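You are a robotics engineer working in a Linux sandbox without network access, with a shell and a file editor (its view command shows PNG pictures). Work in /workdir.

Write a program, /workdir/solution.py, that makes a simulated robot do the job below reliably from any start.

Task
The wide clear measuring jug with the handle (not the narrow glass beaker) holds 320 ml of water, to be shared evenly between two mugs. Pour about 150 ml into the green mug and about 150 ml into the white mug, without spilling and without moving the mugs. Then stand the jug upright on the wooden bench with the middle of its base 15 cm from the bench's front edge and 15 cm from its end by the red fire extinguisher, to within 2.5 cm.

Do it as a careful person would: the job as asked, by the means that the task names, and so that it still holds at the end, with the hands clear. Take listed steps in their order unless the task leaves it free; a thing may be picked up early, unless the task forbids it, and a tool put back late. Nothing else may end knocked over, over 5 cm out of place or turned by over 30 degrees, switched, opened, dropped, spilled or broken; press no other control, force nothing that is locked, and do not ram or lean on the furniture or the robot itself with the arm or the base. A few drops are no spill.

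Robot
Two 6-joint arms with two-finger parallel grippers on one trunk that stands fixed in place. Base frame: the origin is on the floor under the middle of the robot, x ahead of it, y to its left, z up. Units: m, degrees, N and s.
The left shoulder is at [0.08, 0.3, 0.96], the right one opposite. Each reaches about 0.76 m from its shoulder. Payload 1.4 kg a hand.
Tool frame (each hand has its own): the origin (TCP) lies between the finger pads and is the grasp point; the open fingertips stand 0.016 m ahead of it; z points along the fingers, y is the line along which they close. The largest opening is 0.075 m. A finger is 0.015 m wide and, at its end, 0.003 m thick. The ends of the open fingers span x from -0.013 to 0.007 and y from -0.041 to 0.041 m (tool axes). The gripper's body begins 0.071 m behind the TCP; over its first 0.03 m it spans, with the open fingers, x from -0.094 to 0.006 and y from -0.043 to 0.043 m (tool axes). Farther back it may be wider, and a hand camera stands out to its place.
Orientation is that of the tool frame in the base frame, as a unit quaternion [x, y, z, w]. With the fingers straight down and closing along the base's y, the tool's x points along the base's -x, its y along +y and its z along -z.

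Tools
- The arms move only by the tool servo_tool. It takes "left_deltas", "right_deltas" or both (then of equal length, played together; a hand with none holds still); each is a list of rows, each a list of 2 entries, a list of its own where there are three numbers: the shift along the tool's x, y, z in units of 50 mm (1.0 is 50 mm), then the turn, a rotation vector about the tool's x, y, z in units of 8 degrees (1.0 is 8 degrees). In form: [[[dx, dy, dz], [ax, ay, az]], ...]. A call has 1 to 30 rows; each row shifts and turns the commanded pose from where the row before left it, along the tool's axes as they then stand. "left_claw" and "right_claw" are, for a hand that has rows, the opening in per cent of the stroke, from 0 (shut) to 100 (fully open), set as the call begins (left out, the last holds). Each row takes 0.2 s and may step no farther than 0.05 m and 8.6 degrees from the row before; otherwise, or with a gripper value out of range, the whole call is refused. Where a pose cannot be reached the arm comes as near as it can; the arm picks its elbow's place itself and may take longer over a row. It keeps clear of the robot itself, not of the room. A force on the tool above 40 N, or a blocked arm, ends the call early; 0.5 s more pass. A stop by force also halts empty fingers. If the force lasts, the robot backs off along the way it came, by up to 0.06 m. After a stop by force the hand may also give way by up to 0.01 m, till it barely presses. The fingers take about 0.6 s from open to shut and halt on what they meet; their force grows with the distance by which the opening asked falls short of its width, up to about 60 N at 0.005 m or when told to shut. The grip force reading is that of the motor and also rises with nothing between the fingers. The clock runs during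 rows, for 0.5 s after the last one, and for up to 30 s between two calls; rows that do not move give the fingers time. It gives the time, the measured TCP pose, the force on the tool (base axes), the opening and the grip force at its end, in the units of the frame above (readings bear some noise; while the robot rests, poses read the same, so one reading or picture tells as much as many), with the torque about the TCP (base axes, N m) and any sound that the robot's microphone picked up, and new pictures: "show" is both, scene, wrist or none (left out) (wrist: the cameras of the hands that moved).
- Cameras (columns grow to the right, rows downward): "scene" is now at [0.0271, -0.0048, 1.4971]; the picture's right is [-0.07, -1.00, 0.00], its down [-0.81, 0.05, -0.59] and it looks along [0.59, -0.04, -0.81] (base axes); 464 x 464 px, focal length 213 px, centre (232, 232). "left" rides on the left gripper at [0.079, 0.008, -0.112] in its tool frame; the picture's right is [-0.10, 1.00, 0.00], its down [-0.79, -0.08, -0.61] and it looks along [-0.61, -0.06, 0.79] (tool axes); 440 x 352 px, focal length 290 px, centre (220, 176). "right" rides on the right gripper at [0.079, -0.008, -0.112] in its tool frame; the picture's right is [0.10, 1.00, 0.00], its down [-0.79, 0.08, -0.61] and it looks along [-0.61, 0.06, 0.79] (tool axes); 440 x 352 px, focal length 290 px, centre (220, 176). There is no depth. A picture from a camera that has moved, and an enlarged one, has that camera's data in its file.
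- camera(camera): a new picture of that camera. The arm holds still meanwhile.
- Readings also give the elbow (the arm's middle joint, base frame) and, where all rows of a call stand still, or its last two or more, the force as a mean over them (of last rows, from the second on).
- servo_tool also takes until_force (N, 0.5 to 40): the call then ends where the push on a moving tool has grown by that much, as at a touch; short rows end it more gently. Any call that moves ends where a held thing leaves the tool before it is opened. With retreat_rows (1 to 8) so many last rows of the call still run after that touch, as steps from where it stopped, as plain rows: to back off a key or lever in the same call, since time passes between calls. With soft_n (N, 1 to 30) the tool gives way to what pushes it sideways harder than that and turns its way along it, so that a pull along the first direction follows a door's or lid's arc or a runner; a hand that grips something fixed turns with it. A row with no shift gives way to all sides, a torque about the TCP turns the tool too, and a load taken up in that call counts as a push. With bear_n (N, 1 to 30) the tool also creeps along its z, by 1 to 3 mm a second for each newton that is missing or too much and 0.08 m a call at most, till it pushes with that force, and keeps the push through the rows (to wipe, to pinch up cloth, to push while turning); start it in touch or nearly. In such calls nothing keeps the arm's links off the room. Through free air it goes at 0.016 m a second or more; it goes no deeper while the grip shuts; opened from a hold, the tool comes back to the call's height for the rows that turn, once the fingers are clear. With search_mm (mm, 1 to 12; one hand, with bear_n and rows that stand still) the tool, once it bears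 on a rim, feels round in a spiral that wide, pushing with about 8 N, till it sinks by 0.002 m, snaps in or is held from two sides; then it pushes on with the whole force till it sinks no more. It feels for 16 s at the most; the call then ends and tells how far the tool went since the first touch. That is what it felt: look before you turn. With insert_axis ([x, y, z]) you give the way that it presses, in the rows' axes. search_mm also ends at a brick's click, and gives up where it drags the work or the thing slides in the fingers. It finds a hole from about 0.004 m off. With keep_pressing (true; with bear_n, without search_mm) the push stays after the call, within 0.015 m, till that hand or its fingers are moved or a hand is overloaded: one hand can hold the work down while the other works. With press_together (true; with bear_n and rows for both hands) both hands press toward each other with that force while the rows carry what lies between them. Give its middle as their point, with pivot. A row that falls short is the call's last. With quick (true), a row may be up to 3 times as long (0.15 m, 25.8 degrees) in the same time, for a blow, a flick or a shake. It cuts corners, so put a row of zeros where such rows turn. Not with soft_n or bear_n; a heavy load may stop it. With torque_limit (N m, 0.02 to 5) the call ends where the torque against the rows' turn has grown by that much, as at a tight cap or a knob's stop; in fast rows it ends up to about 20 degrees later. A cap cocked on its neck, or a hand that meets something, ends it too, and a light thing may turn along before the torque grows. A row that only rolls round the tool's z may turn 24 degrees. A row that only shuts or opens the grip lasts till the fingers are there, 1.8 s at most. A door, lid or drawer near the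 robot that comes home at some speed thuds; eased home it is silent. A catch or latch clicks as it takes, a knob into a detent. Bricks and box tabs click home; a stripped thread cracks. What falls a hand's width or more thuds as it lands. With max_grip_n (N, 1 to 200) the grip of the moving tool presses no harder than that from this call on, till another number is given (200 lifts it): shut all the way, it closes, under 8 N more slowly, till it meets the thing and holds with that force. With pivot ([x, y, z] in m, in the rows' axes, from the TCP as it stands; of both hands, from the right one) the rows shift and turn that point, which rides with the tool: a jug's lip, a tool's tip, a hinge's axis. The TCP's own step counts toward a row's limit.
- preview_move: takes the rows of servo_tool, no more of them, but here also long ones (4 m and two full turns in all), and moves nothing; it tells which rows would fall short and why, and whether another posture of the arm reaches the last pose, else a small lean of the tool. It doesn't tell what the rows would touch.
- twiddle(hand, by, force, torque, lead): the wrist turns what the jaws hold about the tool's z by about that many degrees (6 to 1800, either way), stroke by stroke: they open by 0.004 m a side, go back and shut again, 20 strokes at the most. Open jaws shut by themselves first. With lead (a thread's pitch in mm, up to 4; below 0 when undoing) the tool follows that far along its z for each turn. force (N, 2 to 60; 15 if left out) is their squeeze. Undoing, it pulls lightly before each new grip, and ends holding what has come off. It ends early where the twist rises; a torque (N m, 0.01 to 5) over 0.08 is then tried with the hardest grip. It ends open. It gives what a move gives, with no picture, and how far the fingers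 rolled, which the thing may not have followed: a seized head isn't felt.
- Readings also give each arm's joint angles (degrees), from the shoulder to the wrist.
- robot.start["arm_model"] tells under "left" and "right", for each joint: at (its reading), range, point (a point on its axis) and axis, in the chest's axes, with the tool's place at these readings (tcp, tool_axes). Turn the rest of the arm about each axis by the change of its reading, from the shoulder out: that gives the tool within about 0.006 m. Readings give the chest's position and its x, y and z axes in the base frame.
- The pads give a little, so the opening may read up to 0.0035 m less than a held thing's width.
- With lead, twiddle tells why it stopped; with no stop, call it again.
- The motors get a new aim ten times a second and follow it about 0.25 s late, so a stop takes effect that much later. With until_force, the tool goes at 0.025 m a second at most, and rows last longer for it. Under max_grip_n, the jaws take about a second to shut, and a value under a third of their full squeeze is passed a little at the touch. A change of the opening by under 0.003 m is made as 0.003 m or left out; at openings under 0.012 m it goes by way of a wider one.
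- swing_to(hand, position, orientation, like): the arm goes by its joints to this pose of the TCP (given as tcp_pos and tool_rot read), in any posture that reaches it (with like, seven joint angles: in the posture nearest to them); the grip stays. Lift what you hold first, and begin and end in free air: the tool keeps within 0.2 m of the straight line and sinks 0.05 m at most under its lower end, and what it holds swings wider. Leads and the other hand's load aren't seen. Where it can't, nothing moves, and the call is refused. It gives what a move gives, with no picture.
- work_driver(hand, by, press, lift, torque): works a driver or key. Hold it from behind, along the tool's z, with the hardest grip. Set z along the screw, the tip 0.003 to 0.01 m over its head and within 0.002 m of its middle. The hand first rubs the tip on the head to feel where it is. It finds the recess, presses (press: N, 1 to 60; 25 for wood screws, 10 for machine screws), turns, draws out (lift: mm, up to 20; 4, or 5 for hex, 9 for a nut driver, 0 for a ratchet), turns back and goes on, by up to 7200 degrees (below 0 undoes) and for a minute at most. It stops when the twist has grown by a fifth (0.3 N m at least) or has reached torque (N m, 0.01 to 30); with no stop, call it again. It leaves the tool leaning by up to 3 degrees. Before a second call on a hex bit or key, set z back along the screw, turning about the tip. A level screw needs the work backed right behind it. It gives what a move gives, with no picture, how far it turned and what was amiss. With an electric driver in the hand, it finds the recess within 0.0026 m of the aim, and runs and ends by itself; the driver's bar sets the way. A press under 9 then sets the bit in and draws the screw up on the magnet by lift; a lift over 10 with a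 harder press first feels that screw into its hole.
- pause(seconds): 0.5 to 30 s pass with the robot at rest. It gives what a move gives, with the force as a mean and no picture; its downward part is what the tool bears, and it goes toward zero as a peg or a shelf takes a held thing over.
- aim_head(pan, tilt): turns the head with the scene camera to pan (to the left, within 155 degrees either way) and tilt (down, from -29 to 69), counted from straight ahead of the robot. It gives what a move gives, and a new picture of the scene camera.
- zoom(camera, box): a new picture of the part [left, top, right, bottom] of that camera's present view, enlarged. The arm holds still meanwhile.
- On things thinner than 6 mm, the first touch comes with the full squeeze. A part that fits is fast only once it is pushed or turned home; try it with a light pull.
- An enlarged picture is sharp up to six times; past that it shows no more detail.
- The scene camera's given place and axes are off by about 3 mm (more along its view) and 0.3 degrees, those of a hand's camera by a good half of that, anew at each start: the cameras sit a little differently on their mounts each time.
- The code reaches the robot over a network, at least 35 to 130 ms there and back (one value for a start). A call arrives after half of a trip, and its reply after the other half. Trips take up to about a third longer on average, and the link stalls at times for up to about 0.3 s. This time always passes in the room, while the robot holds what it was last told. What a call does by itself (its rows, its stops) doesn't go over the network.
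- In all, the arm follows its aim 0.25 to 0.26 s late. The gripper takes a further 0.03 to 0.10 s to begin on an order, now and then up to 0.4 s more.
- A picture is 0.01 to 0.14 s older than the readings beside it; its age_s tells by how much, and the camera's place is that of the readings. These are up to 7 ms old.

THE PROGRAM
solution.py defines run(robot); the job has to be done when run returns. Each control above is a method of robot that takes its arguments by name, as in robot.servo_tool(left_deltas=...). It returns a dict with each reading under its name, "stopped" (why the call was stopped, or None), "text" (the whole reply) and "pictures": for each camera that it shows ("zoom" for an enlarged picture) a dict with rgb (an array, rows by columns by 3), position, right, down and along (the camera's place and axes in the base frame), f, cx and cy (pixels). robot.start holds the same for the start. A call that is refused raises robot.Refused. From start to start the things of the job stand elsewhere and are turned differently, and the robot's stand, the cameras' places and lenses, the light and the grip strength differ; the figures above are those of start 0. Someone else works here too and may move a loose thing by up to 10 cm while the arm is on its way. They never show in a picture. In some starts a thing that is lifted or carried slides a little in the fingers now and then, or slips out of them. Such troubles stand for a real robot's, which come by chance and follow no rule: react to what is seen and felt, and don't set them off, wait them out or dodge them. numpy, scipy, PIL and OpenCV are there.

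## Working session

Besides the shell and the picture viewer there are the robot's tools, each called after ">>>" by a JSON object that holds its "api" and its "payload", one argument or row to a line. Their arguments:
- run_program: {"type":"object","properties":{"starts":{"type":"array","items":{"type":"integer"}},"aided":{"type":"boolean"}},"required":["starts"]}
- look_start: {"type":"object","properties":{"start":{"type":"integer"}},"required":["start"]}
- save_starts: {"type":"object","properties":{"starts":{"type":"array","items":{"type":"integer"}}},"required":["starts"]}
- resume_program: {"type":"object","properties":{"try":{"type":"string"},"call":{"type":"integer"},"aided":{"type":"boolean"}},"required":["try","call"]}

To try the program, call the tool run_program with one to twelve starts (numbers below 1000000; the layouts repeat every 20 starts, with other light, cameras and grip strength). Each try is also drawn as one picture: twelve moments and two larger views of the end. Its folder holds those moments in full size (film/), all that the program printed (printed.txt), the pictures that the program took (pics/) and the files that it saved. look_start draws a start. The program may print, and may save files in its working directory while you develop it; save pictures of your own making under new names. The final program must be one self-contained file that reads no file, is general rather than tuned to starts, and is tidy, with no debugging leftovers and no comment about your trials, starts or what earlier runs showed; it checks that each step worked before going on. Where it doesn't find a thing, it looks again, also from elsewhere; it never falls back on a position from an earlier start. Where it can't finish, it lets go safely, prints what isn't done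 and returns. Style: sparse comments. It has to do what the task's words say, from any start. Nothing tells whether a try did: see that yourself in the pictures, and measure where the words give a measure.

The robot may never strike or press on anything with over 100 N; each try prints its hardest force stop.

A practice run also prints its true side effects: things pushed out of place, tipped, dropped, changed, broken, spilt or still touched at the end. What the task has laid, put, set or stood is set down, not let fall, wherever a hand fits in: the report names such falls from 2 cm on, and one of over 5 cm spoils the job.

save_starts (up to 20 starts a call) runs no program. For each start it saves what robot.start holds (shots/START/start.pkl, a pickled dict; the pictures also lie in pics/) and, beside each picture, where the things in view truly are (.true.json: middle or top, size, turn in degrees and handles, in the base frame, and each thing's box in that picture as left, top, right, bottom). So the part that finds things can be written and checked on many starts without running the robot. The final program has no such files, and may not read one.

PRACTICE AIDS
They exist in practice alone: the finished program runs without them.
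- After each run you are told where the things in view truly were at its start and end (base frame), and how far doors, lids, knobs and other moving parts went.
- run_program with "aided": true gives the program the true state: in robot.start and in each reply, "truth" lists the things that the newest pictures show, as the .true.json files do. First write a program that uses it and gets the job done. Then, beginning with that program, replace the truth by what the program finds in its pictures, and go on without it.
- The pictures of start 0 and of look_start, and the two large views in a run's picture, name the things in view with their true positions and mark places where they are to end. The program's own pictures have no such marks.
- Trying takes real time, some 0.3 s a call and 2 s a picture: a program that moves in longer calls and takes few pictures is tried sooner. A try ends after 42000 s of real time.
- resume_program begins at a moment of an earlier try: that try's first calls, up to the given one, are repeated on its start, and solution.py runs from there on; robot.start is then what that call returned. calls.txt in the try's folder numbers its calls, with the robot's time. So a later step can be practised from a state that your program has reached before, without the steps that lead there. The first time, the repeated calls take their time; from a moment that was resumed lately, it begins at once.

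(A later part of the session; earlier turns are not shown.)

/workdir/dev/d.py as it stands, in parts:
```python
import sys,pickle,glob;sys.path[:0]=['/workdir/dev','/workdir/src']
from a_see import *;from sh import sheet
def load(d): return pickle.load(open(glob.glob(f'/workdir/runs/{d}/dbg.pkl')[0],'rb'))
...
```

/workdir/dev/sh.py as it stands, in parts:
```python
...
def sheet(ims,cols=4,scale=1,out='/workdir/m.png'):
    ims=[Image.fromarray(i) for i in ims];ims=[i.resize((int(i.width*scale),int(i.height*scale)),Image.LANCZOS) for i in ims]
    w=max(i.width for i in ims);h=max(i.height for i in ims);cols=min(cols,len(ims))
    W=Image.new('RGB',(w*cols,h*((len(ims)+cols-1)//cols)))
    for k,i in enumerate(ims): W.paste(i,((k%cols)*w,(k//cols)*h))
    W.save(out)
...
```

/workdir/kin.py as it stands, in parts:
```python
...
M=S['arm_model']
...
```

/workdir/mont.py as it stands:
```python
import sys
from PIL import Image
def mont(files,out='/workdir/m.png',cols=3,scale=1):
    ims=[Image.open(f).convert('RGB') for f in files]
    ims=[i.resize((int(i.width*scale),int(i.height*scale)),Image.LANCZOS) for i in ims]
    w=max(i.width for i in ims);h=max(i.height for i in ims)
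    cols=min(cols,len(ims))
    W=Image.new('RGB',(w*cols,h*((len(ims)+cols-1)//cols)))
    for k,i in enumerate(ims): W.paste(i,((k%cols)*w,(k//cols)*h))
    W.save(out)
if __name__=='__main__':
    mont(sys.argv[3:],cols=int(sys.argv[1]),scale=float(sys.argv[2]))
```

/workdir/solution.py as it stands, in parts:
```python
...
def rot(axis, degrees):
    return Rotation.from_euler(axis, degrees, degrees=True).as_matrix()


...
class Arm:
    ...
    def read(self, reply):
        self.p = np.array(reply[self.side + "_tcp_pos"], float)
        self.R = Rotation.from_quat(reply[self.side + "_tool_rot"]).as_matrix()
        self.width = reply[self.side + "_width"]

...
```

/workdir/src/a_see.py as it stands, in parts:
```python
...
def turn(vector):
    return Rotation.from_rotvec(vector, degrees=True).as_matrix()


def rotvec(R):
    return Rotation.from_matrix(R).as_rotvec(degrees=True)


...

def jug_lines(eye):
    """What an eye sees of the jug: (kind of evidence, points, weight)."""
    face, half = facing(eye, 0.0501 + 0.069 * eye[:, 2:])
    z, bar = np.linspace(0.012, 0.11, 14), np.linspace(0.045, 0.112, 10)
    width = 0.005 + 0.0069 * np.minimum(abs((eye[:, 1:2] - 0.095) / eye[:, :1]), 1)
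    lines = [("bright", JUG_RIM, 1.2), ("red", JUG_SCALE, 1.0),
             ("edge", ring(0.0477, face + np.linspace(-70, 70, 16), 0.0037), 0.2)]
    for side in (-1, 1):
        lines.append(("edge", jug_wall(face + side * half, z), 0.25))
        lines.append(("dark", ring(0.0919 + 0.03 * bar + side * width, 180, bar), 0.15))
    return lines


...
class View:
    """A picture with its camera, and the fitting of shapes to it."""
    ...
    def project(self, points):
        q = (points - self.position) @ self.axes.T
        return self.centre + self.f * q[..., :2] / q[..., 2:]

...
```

```bash
cd /workdir && sed -n '1,34p' runs/012_start24/dbg.txt | grep -v "mug score" | cut -c1-200; for s in 20 21 22 23 24 25 26 27 28 29 30 31; do echo -n "$s: "; grep " left " runs/012_start$s/dbg.txt | grep -o "w 0.0[01][0-9]*" | cut -c6- | uniq | tr '\n' ' '; echo -n " | R: "; grep " right " runs/012_start$s/dbg.txt | grep -o "w 0.0[01][0-9]*" | cut -c6- | uniq | tr '\n' ' '; echo; done
```

```text
  1    3.6 left 15 err [ 0.  -0.6  0.9] [-0.   0.6  0.2] w 0.0749 
  2    7.6 right 17 err [ 0.7 -0.5 -1. ] [0.3 0.6 0.1] w 0.0749 
  9    8.8 FIT finder<search<find_jug jug score 1.38 at [620.5 223.9 860.5] moved [ 1.2 -0.2 -0.9] [ 0.  -0.1  0.8] tilt 0.1 yaw 0.8 TRUE dc [3.2 0.2 1. ] tilt 0
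 11    8.8 GOAL [ 631.5 -247.6  861.3]
 12    8.8 FIT finder<search<find_jug jug score 1.41 at [620.4 223.9 860.7] moved [-0.5 -0.2  0.1] [ 0.  -0.1 -0. ] tilt 0.1 yaw 0.7 TRUE dc [3.  0.1 1.2] tilt 0
 13   20.7 left 12 err [-2.1  0.9 -1.4] [ 0.2 -0.7 -0.2] w 0.0299 
 14   21.7 left 2 err [ 0.9  0.9 -0.4] [ 0.1 -0.7 -0.3] w 0.0299 
 15   21.7 FIT finder<search<find_jug jug score 1.33 at [620.5 223.7 860.5] moved [-0.1 -0.  -0.1] [-0.  -0.1  0. ] tilt 0.1 yaw 0.8 TRUE dc [3.1 0.1 1. ] tilt 0
 16   21.7 FIT hand_error<g<take_by_handle jug score 0.64 at [621.9 221.7 868.4] moved [-5.7 -1.6  7.9] [-0.1 -2.2 -1.2] tilt 2.3 yaw -0.4 TRUE dc [ 2.1 -1.8  8.8] tilt 0
 16   21.7 HANDERR (array([ 1.8, -0.7, -3.1]), array([0.1, 2.2, 1.2]))
 17   26.4 left 6 err [ 1.7 -0.5  5.8] [-0.2  0.5  0.4] w 0.0299 
 18   27.5 left 2 err [ 0.5  1.  -0.6] [-0.3 -0.2  0. ] w 0.0299 
 19   27.5 FIT finder<search<find_jug jug score 1.37 at [620.5 223.9 860.5] moved [-0.2  0.1 -0. ] [ 0.  -0.1  0. ] tilt 0.1 yaw 0.8 TRUE dc [3.2 0.1 1. ] tilt 0
 20   27.5 FIT hand_error<g<take_by_handle jug score 0.69 at [614.9 228.9 869. ] moved [-3.6  1.  -0.3] [2.1 0.8 0.4] tilt 2.4 yaw -0.1 TRUE dc [-4.   2.8 10. ] tilt 0
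 20   27.5 HANDERR (array([ 6.9, -2.7, -9.8]), array([-1.9,  1.5,  0.8]))
 21   32.0 left 4 err [-2.6  0.2 -2.5] [-0.2 -0.2 -0. ] w 0.0299 
 22   33.0 left 2 err [ 0.1 -0.2 -1.7] [-0.1  0.6 -0. ] w 0.0299 
 23   33.0 FIT finder<search<find_jug jug score 1.30 at [620.1 223.7 860.9] moved [-0.7 -0.1  0.4] [ 0.  -0.1  0. ] tilt 0.1 yaw 0.8 TRUE dc [2.7 0.  1.4] tilt 0
 24   37.1 left 9 err [-1.6  0.  -0.9] [0.2 0.4 0. ] w 0.0299 
 25   39.4 left 7 err [ 1.9 -2.8  2.4] [-0.5 -0.6 -0.3] w 0.0101 
 26   42.4 left 12 err [ -7.6   2.2 -58.7] [2.3 9.2 0.4] w 0.0101 tilt 4.2 base z 7
 27   42.4 FIT sight<<lambda><search jug score 1.22 at [609.  227.7 864.9] moved [-1.1 -2.5 -5.6] [ 1.8  0.7 -5.7] tilt 5.1 yaw -4.4 TRUE dc [3.2 0.9 0.5] tilt 5
 28   46.7 left 9 err [  1.    3.4 -11.3] [ 1.   2.1 -0.1] w 0.0101 tilt 2.4 base z 46
 29   49.3 left 10 err [ 8.3 -1.3  2.1] [-0.6 -0.5  0.3] w 0.0101 tilt 0.7 base z 128
 30   49.3 FIT sight<<lambda><search jug score 1.31 at [588.4 222.6 988.8] moved [-1.7  0.6 -1. ] [ 0.3  0.2 -0.7] tilt 0.4 yaw -5.4 TRUE dc [2.5 0.2 1.2] tilt 0
 32   56.9 left 19 err [-2.9 -0.7  6.6] [ 0.2 -0.1 -0.4] w 0.0097 tilt 34.2 base z 103 lip [ 1.1 24.2 89.6]
 33   56.9 FIT sight<<lambda><search jug score 0.99 at [637.3 225.6 959.2] moved [ 5.2 -2.  -7. ] [1.5 3.2 1.8] tilt 35.2 yaw -9.6 TRUE dc [2.4 0.2 1.2] tilt 35
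 35   62.5 left 10 err [ 3.1 -0.5  6.7] [-0.4 -0.6 -0. ] w 0.0097 tilt 41.7 base z 87 lip [ 8.7 23.1 55.2]
 36   62.5 FIT sight<pour<step jug score 0.91 at [648.6 231.4 949.1] moved [-1.6 -1.5  1.2] [-0.1 -0.3  0.2] tilt 41.6 yaw -10.9 TRUE dc [ 0.6 -0.5  2.5] tilt 42
20: 099 097 095  | R: 000 106 055 
21: 100 097 092  | R: 124 065 057 051 076 078 
22: 099 097  | R: 070 068 067 068 
23: 101 099 097 095 094 092 083  | R: 000 063 060 
24: 101 097 094 076 000  | R: 
25: 101 097 101 097  | R: 
26: 099 097  | R: 092 069 
27: 099 097 099 097 096  | R: 000 089 061 
28: 101 098 096  | R: 
29: 099  | R: 
30: 099 096  | R: 065 
31: 099 096 092  | R: 069 
```

View /workdir/runs/012_start24/film.png

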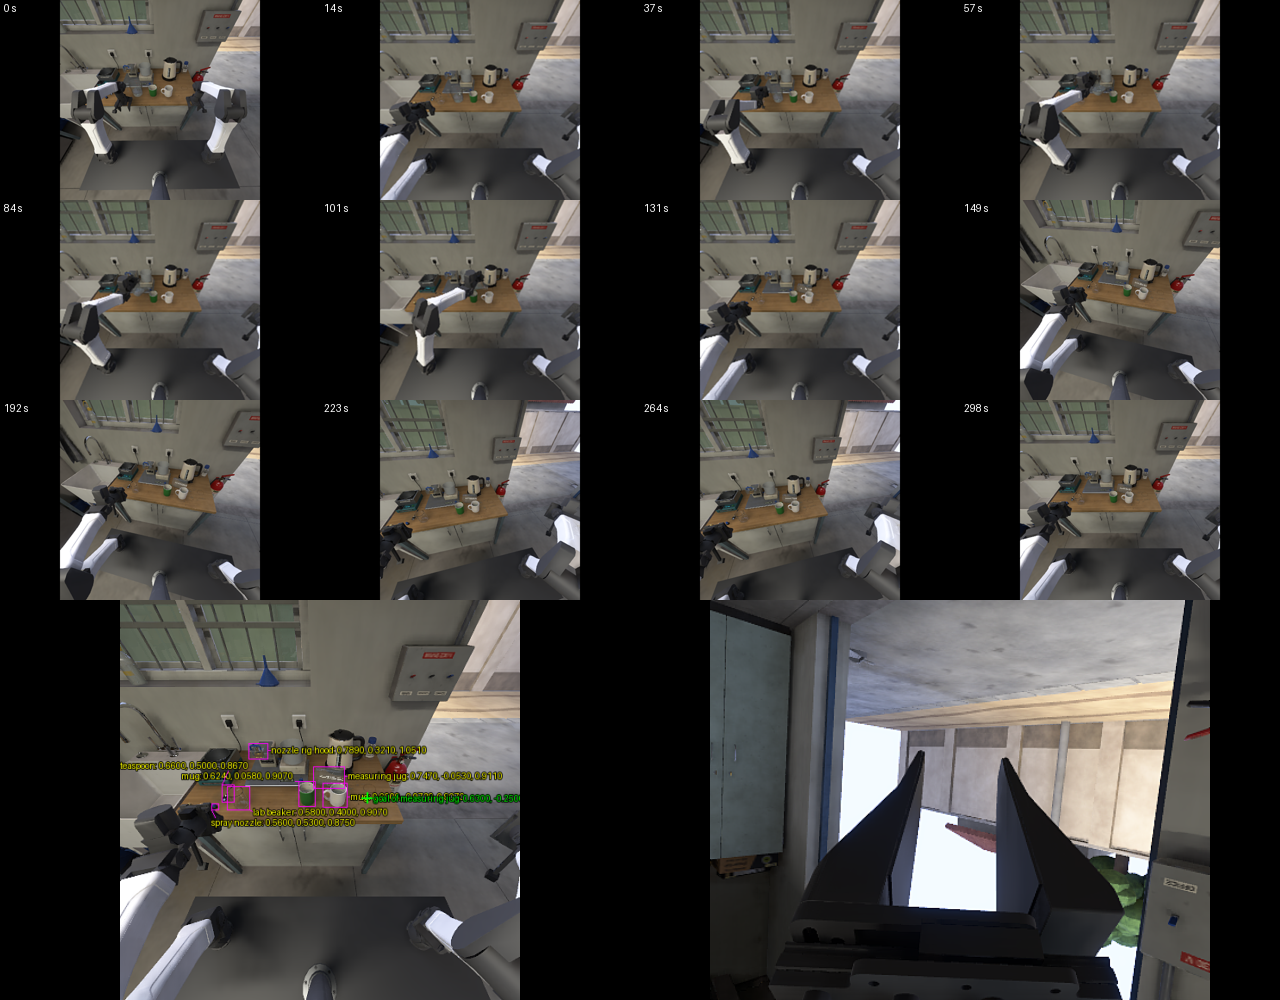

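```bash
cd /workdir && cat > dev/g1.py <<'EOF'
import sys;sys.path[:0]=['/workdir/dev','/workdir/src']
from d import *
ims=[]
for s in sys.argv[1].split(','):
    D=load('012_start'+s);row=[]
    for f in D['fits']:
        if 'fit' not in f or f['shape']!='jug_lines' or f['who'][0] not in('sight','peak'): continue
        if f['fit'][0][0]<0.45 : continue
        v=View(f['pic']);O,R=f['guess'] if f['who'][0]=='peak' else f['fit'][:2]
        if O[1]<-.15: continue
        if row and row[-1][0]==f['n']: continue
        u,w=v.project(O+R@[-.01,.0955,.1]).astype(int)
        im=np.pad(f['pic']['rgb'],((100,100),(100,100),(0,0)))[w+30:w+170,u+30:u+170]
        if im.shape[:2]!=(140,140): continue
        im=cv2.resize((255*(im/255)**.6).astype(np.uint8),None,fx=1.6,fy=1.6,interpolation=cv2.INTER_CUBIC)
        cv2.putText(im,'%s/%d'%(s,f['n']),(4,16),0,.55,(255,255,0),1,cv2.LINE_AA);row.append((f['n'],im))
    row=[r[1] for r in sorted(row,key=lambda r:r[0])][:8];row+=[np.zeros_like(row[0])]*(8-len(row));ims+=row
sheet(ims,8,1)
EOF
python3 dev/g1.py 24,23,22,31
```

```text
(no output)
```

View /workdir/m.png

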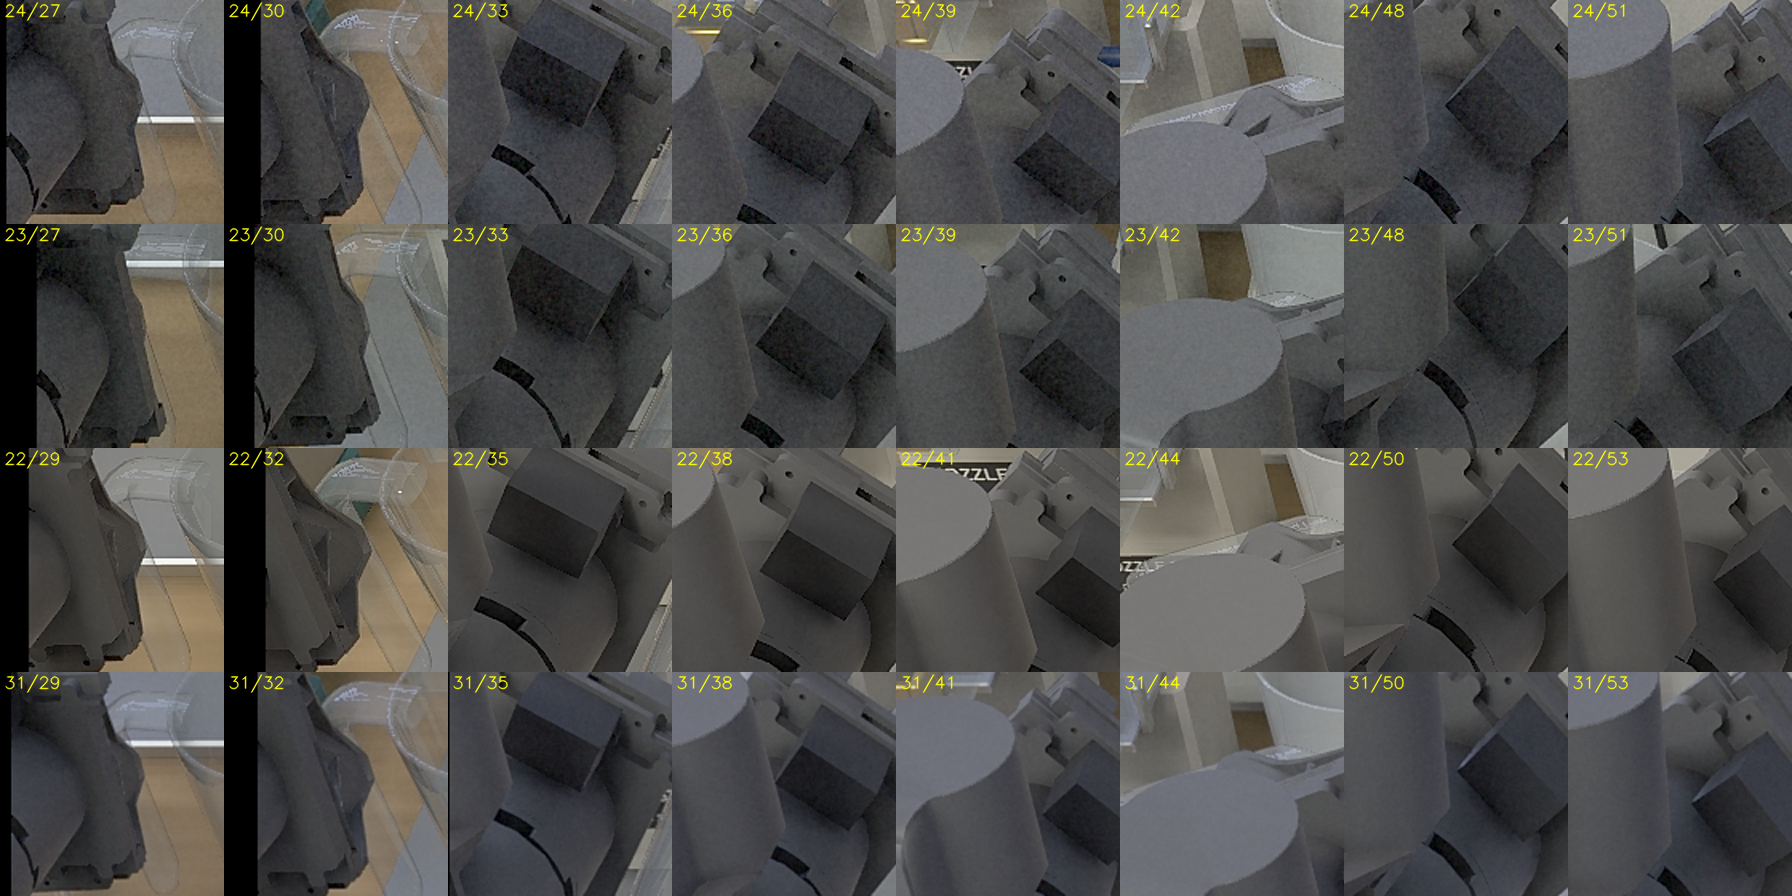

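```bash
cd /workdir && cp solution.py dev/sol_012.py && python3 - <<'EOF'
import pickle,numpy as np,sys
from scipy.spatial.transform import Rotation as Rot
d=pickle.load(open('runs/012_start29/dbg.pkl','rb'));S=d['start'];h='left'
c=np.array(S[h+'_tcp_pos']);C=Rot.from_quat(S[h+'_tool_rot']).as_matrix()
for name,k,r in d['log'][:33]:
    for dd,a in k.get(h+'_deltas',[]):
        c=c+C@np.array(dd)*.05;C=C@Rot.from_rotvec(np.radians(a)*8).as_matrix()
open('solution.py','w').write(open('src/a_see.py').read()+'''
np.set_printoptions(precision=1, suppress=True, linewidth=200)
def run(robot):
    st=dict(c=np.array(%r),C=np.array(%r),t=robot.start['time'])
    def meas(r): return np.array(r['left_tcp_pos']),Rotation.from_quat(r['left_tool_rot']).as_matrix()
    st['p'],st['R']=meas(robot.start)
    def go(name,steps,**k):
        rows=[];c,C=st['c'],st['C'];lead=c-st['p'];lr=C@st['R'].T;p0=st['p']
        for s in steps:
            d=np.array(s[:3])/1000;a=np.array([0,0,s[3] if len(s)>3 else 0.])
            rows.append([(C.T@d/.05).tolist(),(a/8).tolist()]);c=c+d;C=C@turn(a)
        r=robot.servo_tool(left_deltas=rows,**k);p,R=meas(r)
        print('%%-12s'%%name,'dt %%.1f'%%(r['time']-st['t']),'lead %%.1f -> %%.1f'%%(np.linalg.norm(lead)*1000,np.linalg.norm(c-p)*1000),'rot %%.1f'%%np.linalg.norm(rotvec(C@R.T)),'moved',(p-p0)*1000,'STOP' if r['stopped'] else '')
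        st.update(c=c,C=C,p=p,R=R,t=r['time'])
        if r['stopped']:
            m=c-lead;M=lr.T@C
            rows=[[(M.T@(c-m)/4/.05).tolist(),(rotvec(M.T@C)/4/8).tolist()]]*4
            r=robot.servo_tool(left_deltas=rows);p,R=meas(r);st.update(p=p,R=R,t=r['time'])
            print('   restored','lead %%.1f'%%(np.linalg.norm(c-p)*1000),'STOP' if r['stopped'] else '')
    robot.camera(camera='left')
    go('up',[(0,0,10)]*5)
    U=lambda: (go('  down',[(0,0,-10)]*3),go('  up',[(0,0,10)]*3))
    r=robot.pause(seconds=1.5);print('pause',r['stopped'])
    go('down+zeros',[(0,0,-6)]*5+[(0,0,0)]*3)
    go('zeros low',[(0,0,0)]*3)
    go('  up',[(0,0,10)]*3)
    go('up 4',[(0,0,4)]*4)
    go('down 4',[(0,0,-4)]*4);U()
    go('side 6',[(0,6,0)]*4)
    go('side -3',[(0,-3,0)]*8);U()
    go('roll -1',[(0,0,0,-1)]*4)
    go('roll +1',[(0,0,0,1)]*4);U()
    go('up 2',[(0,0,2)]*4);U()
    go('up 1',[(0,0,1)]*4);U()
    go('up .3',[(0,0,.3)]*3);U()
    go('zeros',[(0,0,0)]*3);U()
    go('zeros 10',[(0,0,0)]*10)
    go('  down',[(0,0,-10)]*3)
    go('up+zeros',[(0,0,10)]*3+[(0,0,0)]*3);U()
    go('zeros+down',[(0,0,0)]*10+[(0,0,-10)]*3)
    go('  up',[(0,0,10)]*3)
    go('zeros uf',[(0,0,0.3)]*3,until_force=35);U()
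    go('zeros quick',[(0,0,0.3)]*3,quick=True)
    robot.camera(camera='left')
'''%(c.tolist(),C.tolist()))
EOF
cp solution.py dev/e_block.py
```

```text
(no output)
```

>>> {"api": "resume_program", "payload": {
  "try": "012_start29",
  "call": 33,
  "aided": true
}}

```text
start 29: the program ran to its end; ended at 113 s after 43 calls; force stops 0; side effects: jug is still touched; picture: runs/013_start29/film.png
truly, at the start (base frame, m): measuring jug middle [0.59, 0.18, 0.932], turned 90.0 degrees; mug middle [0.59, 0.018, 0.907], turned 90.0 degrees; mug middle [0.551, -0.144, 0.907], turned 163.0 degrees; wash bench top [0.79, 0.11, 0.86], turned -90.0 degrees; lab beaker middle [0.58, 0.35, 0.907], turned 90.0 degrees; spray nozzle middle [0.56, 0.48, 0.875], turned 90.0 degrees; teaspoon middle [0.66, 0.45, 0.867], turned -180.0 degrees; spray nozzle middle [0.56, 0.54, 0.875], turned 90.0 degrees; kettle switch middle [0.803, -0.227, 0.898], turned to 0.0 degrees (shut 0.0, open 14.0); nozzle rig hood middle [0.789, 0.271, 1.051], turned to -0.0 degrees (shut 0.0, open 100.0)
truly, at the end (base frame, m): measuring jug middle [0.623, 0.125, 1.033], turned 63.0 degrees; mug middle [0.59, 0.018, 0.907], turned 90.0 degrees; mug middle [0.551, -0.144, 0.907], turned 163.0 degrees; nozzle rig hood middle [0.789, 0.271, 1.051], turned to -0.0 degrees (shut 0.0, open 100.0); lab beaker middle [0.58, 0.35, 0.907], turned 90.0 degrees; nozzle rig middle [0.84, 0.2, 0.949], turned -90.0 degrees; kettle lid middle [0.901, -0.175, 1.075], turned to -0.0 degrees (shut 0.0, open 82.0); nozzle rig plug middle [1.088, 0.08, 1.061], turned -90.0 degrees
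truly, parts that move: kettle switch turns from 0 (shut) to 14 (open) degrees: 0 at the start, 0 to 0 on the way, 0 at the end; nozzle rig hood turns from 0 (shut) to 100 (open) degrees: -0 at the start, -0 to -0 on the way, -0 at the end; kettle lid turns from 0 (shut) to 82 (open) degrees: -0 at the start, -0 to -0 on the way, -0 at the end
 dt 1.3 lead 118.5 -> 121.7 rot 21.6 moved [ -2.    0.3 -19.3] 
  down       dt 1.2 lead 121.7 -> 127.8 rot 22.4 moved [ -5.5   1.4 -36.2] 
  up         dt 1.2 lead 127.8 -> 123.1 rot 20.8 moved [ 5.4 -1.4 34.8] 
side 6       dt 1.4 lead 123.1 -> 124.3 rot 21.2 moved [ 3.3 22.2 -1. ] 
side -3      dt 2.2 lead 124.3 -> 122.8 rot 21.1 moved [ -4.4 -20.5   1.3] 
  down       dt 1.1 lead 122.8 -> 126.5 rot 22.2 moved [ -5.4   1.8 -33.7] 
  up         dt 1.2 lead 126.5 -> 120.9 rot 20.6 moved [ 6.  -2.3 35.6] 
roll -1      dt 1.4 lead 120.9 -> 123.5 rot 21.2 moved [-0.9 -0.3 -2.6] 
roll +1      dt 1.4 lead 123.5 -> 120.8 rot 21.1 moved [0.4 0.4 2.7] 
  down       dt 1.2 lead 120.8 -> 125.7 rot 22.3 moved [ -5.4   2.  -34.9] 
  up         dt 1.1 lead 125.7 -> 120.1 rot 20.7 moved [ 5.6 -1.9 35.6] 
up 2         dt 1.4 lead 120.1 -> 119.9 rot 20.9 moved [0.6 0.2 8.2] 
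  down       dt 1.2 lead 119.9 -> 126.2 rot 22.3 moved [ -5.1   0.7 -36.4] 
  up         dt 1.1 lead 126.2 -> 117.1 rot 20.4 moved [ 5.4 -1.7 39.2] 
up 1         dt 1.4 lead 117.1 -> 118.4 rot 20.7 moved [ 0.3 -0.3  2.7] 
  down       dt 1.2 lead 118.4 -> 125.5 rot 22.3 moved [ -4.3   1.4 -37.2] 
  up         dt 1.2 lead 125.5 -> 116.7 rot 20.4 moved [ 5.1 -1.5 39. ] 
up .3        dt 1.1 lead 116.7 -> 117.8 rot 20.7 moved [-0.2  0.4 -0.3] 
  down       dt 1.2 lead 117.8 -> 125.7 rot 22.3 moved [ -4.6   1.3 -38. ] 
  up         dt 1.2 lead 125.7 -> 116.0 rot 20.4 moved [ 5.1 -1.8 39.9] 
zeros        dt 1.2 lead 116.0 -> 116.1 rot 20.4 moved [-0.1  0.  -0.1] 
  down       dt 1.1 lead 116.1 -> 126.3 rot 22.5 moved [ -5.1   1.7 -40.4] 
  up         dt 1.2 lead 126.3 -> 115.7 rot 20.3 moved [ 5.  -2.  40.8] 
zeros 10     dt 2.6 lead 115.7 -> 115.5 rot 20.3 moved [0.1 0.  0.2] 
  down       dt 1.2 lead 115.5 -> 126.1 rot 22.3 moved [ -4.8   2.2 -40.8] 
up+zeros     dt 1.8 lead 126.1 -> 115.6 rot 20.3 moved [ 4.7 -2.1 40.7] 
  down       dt 1.1 lead 115.6 -> 125.9 rot 22.3 moved [ -4.7   1.3 -40.5] 
  up         dt 1.2 lead 125.9 -> 116.9 rot 20.4 moved [ 4.9 -1.5 39.2] 
zeros+down   dt 3.2 lead 116.9 -> 126.4 rot 22.3 moved [ -5.1   2.1 -39.7] 
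  up         dt 1.2 lead 126.4 -> 117.4 rot 20.4 moved [ 4.9 -1.9 39.2] 
zeros uf     dt 1.2 lead 117.4 -> 118.5 rot 20.7 moved [ 0.4 -0.2 -0.2] 
  down       dt 1.1 lead 118.5 -> 128.6 rot 22.6 moved [ -4.9   1.5 -40.3] 
  up         dt 1.2 lead 128.6 -> 119.2 rot 20.6 moved [ 5.1 -1.8 39.6] 
zeros quick  dt 1.2 lead 119.2 -> 120.4 rot 20.9 moved [-0.4 -0.1 -0.3]
```

```bash
cd /workdir; head -14 runs/013_start29/printed.txt; ls runs/013_start29/pics; python3 mont.py 2 2 $(ls runs/013_start29/pics/*left*.png | tail -2)
```

```text
up           dt 1.6 lead 60.6 -> 61.0 rot 9.7 moved [ 5.8 -1.3 49.7] 
pause None
down+zeros   dt 4.8 lead 61.0 -> 98.8 rot 18.3 moved [ -5.9   1.4 -67.9] STOP
   restored lead 109.2 STOP
zeros low    dt 1.2 lead 109.2 -> 109.4 rot 20.1 moved [ 0.   0.  -0.2] 
  up         dt 1.2 lead 109.4 -> 117.0 rot 20.5 moved [ 6.5 -1.8 22.3] 
up 4         dt 1.4 lead 117.0 -> 118.5 rot 20.6 moved [ 4.  -1.3 14.7] 
down 4       dt 1.3 lead 118.5 -> 121.7 rot 21.6 moved [ -2.    0.3 -19.3] 
  down       dt 1.2 lead 121.7 -> 127.8 rot 22.4 moved [ -5.5   1.4 -36.2] 
  up         dt 1.2 lead 127.8 -> 123.1 rot 20.8 moved [ 5.4 -1.4 34.8] 
side 6       dt 1.4 lead 123.1 -> 124.3 rot 21.2 moved [ 3.3 22.2 -1. ] 
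side -3      dt 2.2 lead 124.3 -> 122.8 rot 21.1 moved [ -4.4 -20.5   1.3] 
  down       dt 1.1 lead 122.8 -> 126.5 rot 22.2 moved [ -5.4   1.8 -33.7] 
  up         dt 1.2 lead 126.5 -> 120.9 rot 20.6 moved [ 6.  -2.3 35.6] 
044_left.json
044_left.png
096_left.json
096_left.png
```

View /workdir/m.png

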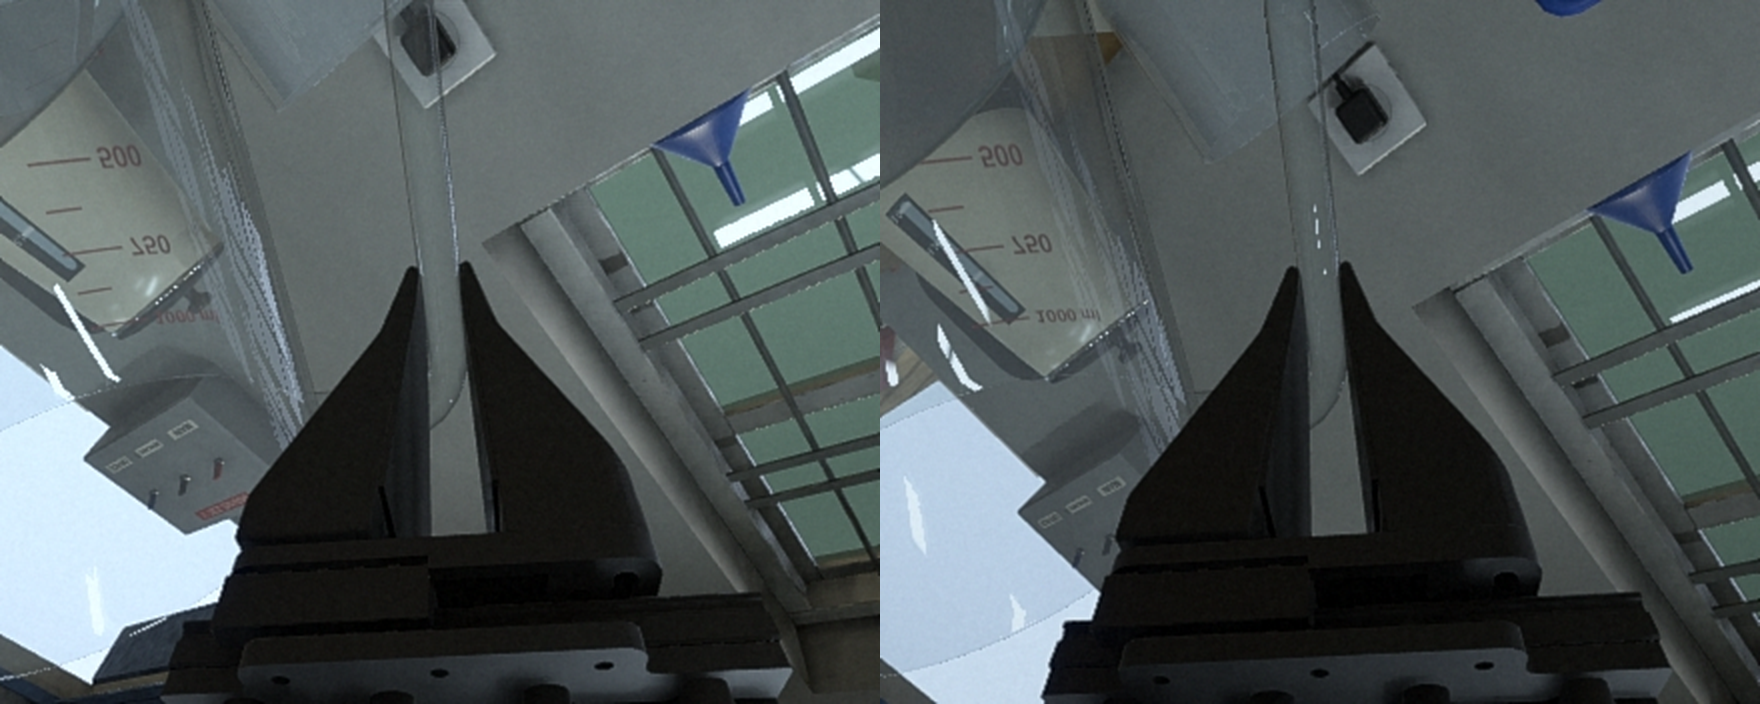

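```bash
cd /workdir && sed -n '34,38p' runs/013_start29/calls.txt; python3 - <<'EOF'
s=open('dev/e_block.py').read()
i=s.index("    def go(name")
s=s[:i]+'''    def go(name,steps,**k):
        rows=[];c,C=st['c'],st['C'];lead=c-st['p'];p0,R0=st['p'],st['R']
        for s in steps:
            d=np.array(s[:3])/1000;a=np.array([0,0,s[3] if len(s)>3 else 0.])
            rows.append([(C.T@d/.05).tolist(),(a/8).tolist()]);c=c+d;C=C@turn(a)
        if k.pop('both',0): k['right_deltas']=[[[0,0,0],[0,0,0]]]*len(rows)
        r=robot.servo_tool(left_deltas=rows,**k);p,R=meas(r)
        print('%-10s'%name,len(rows),'dt %.1f'%(r['time']-st['t']),'lead %.1f -> %.1f'%(np.linalg.norm(lead)*1000,np.linalg.norm(c-p)*1000),'rot %.1f'%np.linalg.norm(rotvec(C@R.T)),'dz %.1f'%((p-p0)[2]*1000),(r['stopped'] or '')[:18])
        if r['stopped']:
            if np.linalg.norm(np.sum(steps,0)[:3])<4: st['sag']=(p0-p,R0@R.T);c,C=p0,R0
            else: c,C=p+st['sag'][0],st['sag'][1]@R;print('  (unsynced)')
        st.update(c=c,C=C,p=p,R=R,t=r['time'])
        return r['stopped']
    st['sag']=np.array([0,0,.037]),rot('y',-8)
    go('up',[(0,0,10)]*5);z0=st['p'][2]
    Z=lambda n=3: go('zeros',[(0,0,0)]*n)
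    Z(1) or Z(3) or Z(10)
    for i in range(10):
        if go('creep',[(0,0,1)]*3): break
    def L(): return float(np.clip(20+(z0-st['p'][2])*1000,40,75))
    def lin(n): return [(0,0,L()/n)]*n
    def eas(n): return [(0,0,L()*d) for d in np.diff(np.r_[0,(1-np.cos(np.pi*np.arange(1,n+1)/n))/2])]
    for name,f,k in [('lin6',lambda:lin(6),{}),('lin12',lambda:lin(12),{}),('lin25',lambda:lin(25),{}),('eas7',lambda:eas(7),{}),('eas19',lambda:eas(19),{}),
        ('eas+roll',lambda:eas(7)+[(0,0,0,-1)],{}),('eas+roll',lambda:eas(7)+[(0,0,0,0)]*2+[(0,0,0,1)],{}),('eas+side',lambda:eas(7)+[(0,4,0)],{}),('eas+side',lambda:eas(7)+[(0,0,0,0)[:3]]*2+[(0,-4,0)],{})]:
        steps=[tuple(x)+(0,)*(4-len(x)) for x in f()]
        go(name,steps,**k) or Z()
    for name,k in [('both',dict(both=1)),('until',dict(until_force=39)),('quick',dict(quick=True)),('pivot',dict(pivot=[0,0,.05])),('torque',dict(torque_limit=5)),('claw',dict(left_claw=0))]:
        go('lin12',lin(12)) or go(name,[(0,0,.2)]*3,**k) or Z()
'''
open('solution.py','w').write(s);open('dev/e_block2.py','w').write(s)
EOF
python3 -c "import solution"
```

```text
34 54.9 s camera
35 56.5 s servo_tool
36 58.6 s pause
37 61.3 s servo_tool
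38 63.1 s servo_tool
```

>>> {"api": "resume_program", "payload": {
  "try": "012_start29",
  "call": 33,
  "aided": true
}}

```text
start 29: the program ran to its end; ended at 118 s after 48 calls; force stops 0; side effects: jug tipped; jug is still touched; picture: runs/014_start29/film.png
truly, at the start (base frame, m): measuring jug middle [0.59, 0.18, 0.932], turned 90.0 degrees; mug middle [0.59, 0.018, 0.907], turned 90.0 degrees; mug middle [0.551, -0.144, 0.907], turned 163.0 degrees; wash bench top [0.79, 0.11, 0.86], turned -90.0 degrees; lab beaker middle [0.58, 0.35, 0.907], turned 90.0 degrees; spray nozzle middle [0.56, 0.48, 0.875], turned 90.0 degrees; teaspoon middle [0.66, 0.45, 0.867], turned -180.0 degrees; spray nozzle middle [0.56, 0.54, 0.875], turned 90.0 degrees; kettle switch middle [0.803, -0.227, 0.898], turned to 0.0 degrees (shut 0.0, open 14.0); nozzle rig hood middle [0.789, 0.271, 1.051], turned to -0.0 degrees (shut 0.0, open 100.0)
truly, at the end (base frame, m): measuring jug middle [0.59, 0.134, 1.036], turned 51.0 degrees; mug middle [0.59, 0.018, 0.907], turned 90.0 degrees; mug middle [0.551, -0.144, 0.907], turned 163.0 degrees; nozzle rig hood middle [0.789, 0.271, 1.051], turned to -0.0 degrees (shut 0.0, open 100.0); lab beaker middle [0.58, 0.35, 0.907], turned 90.0 degrees; nozzle rig middle [0.84, 0.2, 0.949], turned -90.0 degrees; kettle lid middle [0.901, -0.175, 1.075], turned to -0.0 degrees (shut 0.0, open 82.0)
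truly, parts that move: kettle switch turns from 0 (shut) to 14 (open) degrees: 0 at the start, 0 to 0 on the way, 0 at the end; nozzle rig hood turns from 0 (shut) to 100 (open) degrees: -0 at the start, -0 to -0 on the way, -0 at the end; kettle lid turns from 0 (shut) to 82 (open) degrees: -0 at the start, -0 to -0 on the way, -0 at the end
3 dt 1.2 lead 60.2 -> 60.9 rot 9.8 dz 2.3 
creep      3 dt 1.2 lead 60.9 -> 60.0 rot 9.8 dz 3.9 
creep      3 dt 1.2 lead 60.0 -> 58.9 rot 9.6 dz 4.1 
creep      3 dt 1.1 lead 58.9 -> 58.7 rot 9.6 dz 3.2 
creep      3 dt 1.2 lead 58.7 -> 58.3 rot 9.6 dz 3.4 
creep      3 dt 1.2 lead 58.3 -> 58.2 rot 9.5 dz 3.2 
creep      3 dt 1.2 lead 58.2 -> 57.7 rot 9.5 dz 3.5 
creep      3 dt 1.1 lead 57.7 -> 57.5 rot 9.5 dz 3.2 
creep      3 dt 1.2 lead 57.5 -> 57.7 rot 9.4 dz 2.9 
lin6       6 dt 1.8 lead 57.7 -> 56.2 rot 9.3 dz 41.8 
zeros      3 dt 1.2 lead 56.2 -> 56.0 rot 9.3 dz 0.2 
lin12      12 dt 2.9 lead 56.0 -> 55.4 rot 9.2 dz 41.0 
zeros      3 dt 1.2 lead 55.4 -> 55.3 rot 9.1 dz 0.1 
lin25      25 dt 4.9 lead 55.3 -> 112.4 rot 17.6 dz -17.1 stopped in row 20 
  (unsynced)
eas7       7 dt 1.0 lead 37.0 -> 77.7 rot 8.1 dz -0.7 
zeros      3 dt 1.6 lead 77.7 -> 116.5 rot 15.2 dz -38.8 stopped in row 3 (
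eas19      19 dt 1.6 lead 38.8 -> 102.9 rot 10.6 dz -23.9 
zeros      3 dt 1.7 lead 102.9 -> 121.1 rot 14.9 dz -18.4 stopped in row 3 (
eas+roll   8 dt 1.5 lead 19.7 -> 116.2 rot 13.7 dz -57.7 stopped in row 3 (
  (unsynced)
eas+roll   10 dt 0.9 lead 19.7 -> 104.3 rot 7.7 dz -25.4 
zeros      3 dt 1.2 lead 104.3 -> 99.9 rot 6.9 dz 4.4 
eas+side   8 dt 1.0 lead 99.9 -> 168.3 rot 6.4 dz 6.6 
zeros      3 dt 1.2 lead 168.3 -> 170.2 rot 6.6 dz -1.9 
eas+side   10 dt 1.0 lead 170.2 -> 241.2 rot 6.3 dz 4.0 
zeros      3 dt 1.1 lead 241.2 -> 243.1 rot 6.5 dz -1.9 
lin12      12 dt 0.8 lead 243.1 -> 306.8 rot 5.2 dz 10.9 
both       3 dt 1.2 lead 306.8 -> 298.7 rot 4.0 dz 8.8 
zeros      3 dt 1.2 lead 298.7 -> 297.6 rot 4.0 dz 1.1 
lin12      12 dt 0.7 lead 297.6 -> 350.3 rot 4.1 dz 1.1 
until      3 dt 1.2 lead 350.3 -> 350.7 rot 4.0 dz 0.2 
zeros      3 dt 1.2 lead 350.7 -> 350.6 rot 4.0 dz 0.1 
lin12      12 dt 0.9 lead 350.6 -> 398.2 rot 3.6 dz 4.9 
quick      3 dt 1.1 lead 398.2 -> 396.6 rot 3.3 dz 2.2 
zeros      3 dt 1.2 lead 396.6 -> 396.7 rot 3.4 dz -0.1 
lin12      12 dt 1.0 lead 396.7 -> 440.6 rot 3.5 dz 1.5 
pivot      3 dt 1.2 lead 440.6 -> 441.3 rot 3.5 dz -0.1 
zeros      3 dt 1.3 lead 441.3 -> 441.3 rot 3.5 dz 0.0 
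lin12      12 dt 0.7 lead 441.3 -> 491.9 rot 4.5 dz -6.6 
torque     3 dt 1.2 lead 491.9 -> 496.1 rot 5.0 dz -3.6 
zeros      3 dt 1.2 lead 496.1 -> 496.1 rot 5.0 dz 0.0 
lin12      12 dt 0.8 lead 496.1 -> 554.9 rot 5.8 dz -4.7 
claw       3 dt 1.3 lead 554.9 -> 563.1 rot 6.3 dz -7.6 
zeros      3 dt 1.2 lead 563.1 -> 563.1 rot 6.3 dz 0.0
```

```bash
cd /workdir; cat runs/014_start29/printed.txt
```

```text
up         5 dt 1.5 lead 60.6 -> 60.6 rot 9.6 dz 50.1 
zeros      1 dt 0.8 lead 60.6 -> 61.1 rot 9.8 dz -0.5 
zeros      3 dt 1.2 lead 61.1 -> 61.0 rot 9.8 dz 0.1 
zeros      10 dt 2.6 lead 61.0 -> 60.7 rot 9.7 dz 0.3 
creep      3 dt 1.1 lead 60.7 -> 60.2 rot 9.8 dz 3.5 
creep      3 dt 1.2 lead 60.2 -> 60.9 rot 9.8 dz 2.3 
creep      3 dt 1.2 lead 60.9 -> 60.0 rot 9.8 dz 3.9 
creep      3 dt 1.2 lead 60.0 -> 58.9 rot 9.6 dz 4.1 
creep      3 dt 1.1 lead 58.9 -> 58.7 rot 9.6 dz 3.2 
creep      3 dt 1.2 lead 58.7 -> 58.3 rot 9.6 dz 3.4 
creep      3 dt 1.2 lead 58.3 -> 58.2 rot 9.5 dz 3.2 
creep      3 dt 1.2 lead 58.2 -> 57.7 rot 9.5 dz 3.5 
creep      3 dt 1.1 lead 57.7 -> 57.5 rot 9.5 dz 3.2 
creep      3 dt 1.2 lead 57.5 -> 57.7 rot 9.4 dz 2.9 
lin6       6 dt 1.8 lead 57.7 -> 56.2 rot 9.3 dz 41.8 
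zeros      3 dt 1.2 lead 56.2 -> 56.0 rot 9.3 dz 0.2 
lin12      12 dt 2.9 lead 56.0 -> 55.4 rot 9.2 dz 41.0 
zeros      3 dt 1.2 lead 55.4 -> 55.3 rot 9.1 dz 0.1 
lin25      25 dt 4.9 lead 55.3 -> 112.4 rot 17.6 dz -17.1 stopped in row 20 
  (unsynced)
eas7       7 dt 1.0 lead 37.0 -> 77.7 rot 8.1 dz -0.7 
zeros      3 dt 1.6 lead 77.7 -> 116.5 rot 15.2 dz -38.8 stopped in row 3 (
eas19      19 dt 1.6 lead 38.8 -> 102.9 rot 10.6 dz -23.9 
zeros      3 dt 1.7 lead 102.9 -> 121.1 rot 14.9 dz -18.4 stopped in row 3 (
eas+roll   8 dt 1.5 lead 19.7 -> 116.2 rot 13.7 dz -57.7 stopped in row 3 (
  (unsynced)
eas+roll   10 dt 0.9 lead 19.7 -> 104.3 rot 7.7 dz -25.4 
zeros      3 dt 1.2 lead 104.3 -> 99.9 rot 6.9 dz 4.4 
eas+side   8 dt 1.0 lead 99.9 -> 168.3 rot 6.4 dz 6.6 
zeros      3 dt 1.2 lead 168.3 -> 170.2 rot 6.6 dz -1.9 
eas+side   10 dt 1.0 lead 170.2 -> 241.2 rot 6.3 dz 4.0 
zeros      3 dt 1.1 lead 241.2 -> 243.1 rot 6.5 dz -1.9 
lin12      12 dt 0.8 lead 243.1 -> 306.8 rot 5.2 dz 10.9 
both       3 dt 1.2 lead 306.8 -> 298.7 rot 4.0 dz 8.8 
zeros      3 dt 1.2 lead 298.7 -> 297.6 rot 4.0 dz 1.1 
lin12      12 dt 0.7 lead 297.6 -> 350.3 rot 4.1 dz 1.1 
until      3 dt 1.2 lead 350.3 -> 350.7 rot 4.0 dz 0.2 
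zeros      3 dt 1.2 lead 350.7 -> 350.6 rot 4.0 dz 0.1 
lin12      12 dt 0.9 lead 350.6 -> 398.2 rot 3.6 dz 4.9 
quick      3 dt 1.1 lead 398.2 -> 396.6 rot 3.3 dz 2.2 
zeros      3 dt 1.2 lead 396.6 -> 396.7 rot 3.4 dz -0.1 
lin12      12 dt 1.0 lead 396.7 -> 440.6 rot 3.5 dz 1.5 
pivot      3 dt 1.2 lead 440.6 -> 441.3 rot 3.5 dz -0.1 
zeros      3 dt 1.3 lead 441.3 -> 441.3 rot 3.5 dz 0.0 
lin12      12 dt 0.7 lead 441.3 -> 491.9 rot 4.5 dz -6.6 
torque     3 dt 1.2 lead 491.9 -> 496.1 rot 5.0 dz -3.6 
zeros      3 dt 1.2 lead 496.1 -> 496.1 rot 5.0 dz 0.0 
lin12      12 dt 0.8 lead 496.1 -> 554.9 rot 5.8 dz -4.7 
claw       3 dt 1.3 lead 554.9 -> 563.1 rot 6.3 dz -7.6 
zeros      3 dt 1.2 lead 563.1 -> 563.1 rot 6.3 dz 0.0 
```

```bash
cd /workdir && python3 - <<'EOF'
from kin import *
np.set_printoptions(precision=3,suppress=True,linewidth=200)
for h in ('left','right'):
    for k,v in M[h].items(): print(h,k,np.array(v).round(3).tolist())
import pickle
for s in (25,28,29,20,22,24,26,30,21,23,27,31):
    d=pickle.load(open(f'runs/012_start{s}/dbg.pkl','rb'))
    n=0
    for i,(name,k,r) in enumerate(d['log'][:48]):
        if name=='servo_tool' and 'left_deltas' in k and r['left_width']<.012:
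            n+=1
            if n in(4,5,6,7): print(s,i+1,len(k['left_deltas']),r['left_joint angles'],'STOP' if r['stopped'] else '')
EOF
cat runs/014_start29/calls.txt | sed -n '50,58p'; ls runs/014_start29
```

```text
left at [-0.12, 26.71, 0.0, 93.17, 59.91, 90.26, -0.28]
left range [[-148.0, 173.0], [-88.0, 118.0], [0.0, 0.0], [2.0, 175.0], [-88.0, 88.0], [2.0, 178.0], [-118.0, 118.0]]
left point [[0.06, 0.3, -0.041], [0.08, 0.3, 0.0], [0.08, 0.3, 0.0], [0.199, 0.3, 0.236], [0.441, 0.301, 0.166], [0.481, 0.301, 0.092], [0.441, 0.301, 0.056]]
left axis [[0.0, 0.0, -1.0], [-0.002, 1.0, 0.0], [0.0, 0.0, 0.0], [-0.002, 1.0, 0.0], [-0.002, 1.0, 0.0], [1.0, 0.002, 0.004], [-0.004, -0.004, 1.0]]
50 78.6 s servo_tool
51 79.8 s servo_tool
52 84.7 s servo_tool
53 85.7 s servo_tool
54 87.3 s servo_tool
55 88.9 s servo_tool
56 90.6 s servo_tool
57 92.1 s servo_tool
58 93.0 s servo_tool
calls.txt
film
film.png
printed.txt
solution.pyTraceback (most recent call last):
  File "<stdin>", line 4, in <module>
numpy._core._exceptions._UFuncOutputCastingError: Cannot cast ufunc 'multiply' output from dtype('float64') to dtype('bool') with casting rule 'same_kind'
```

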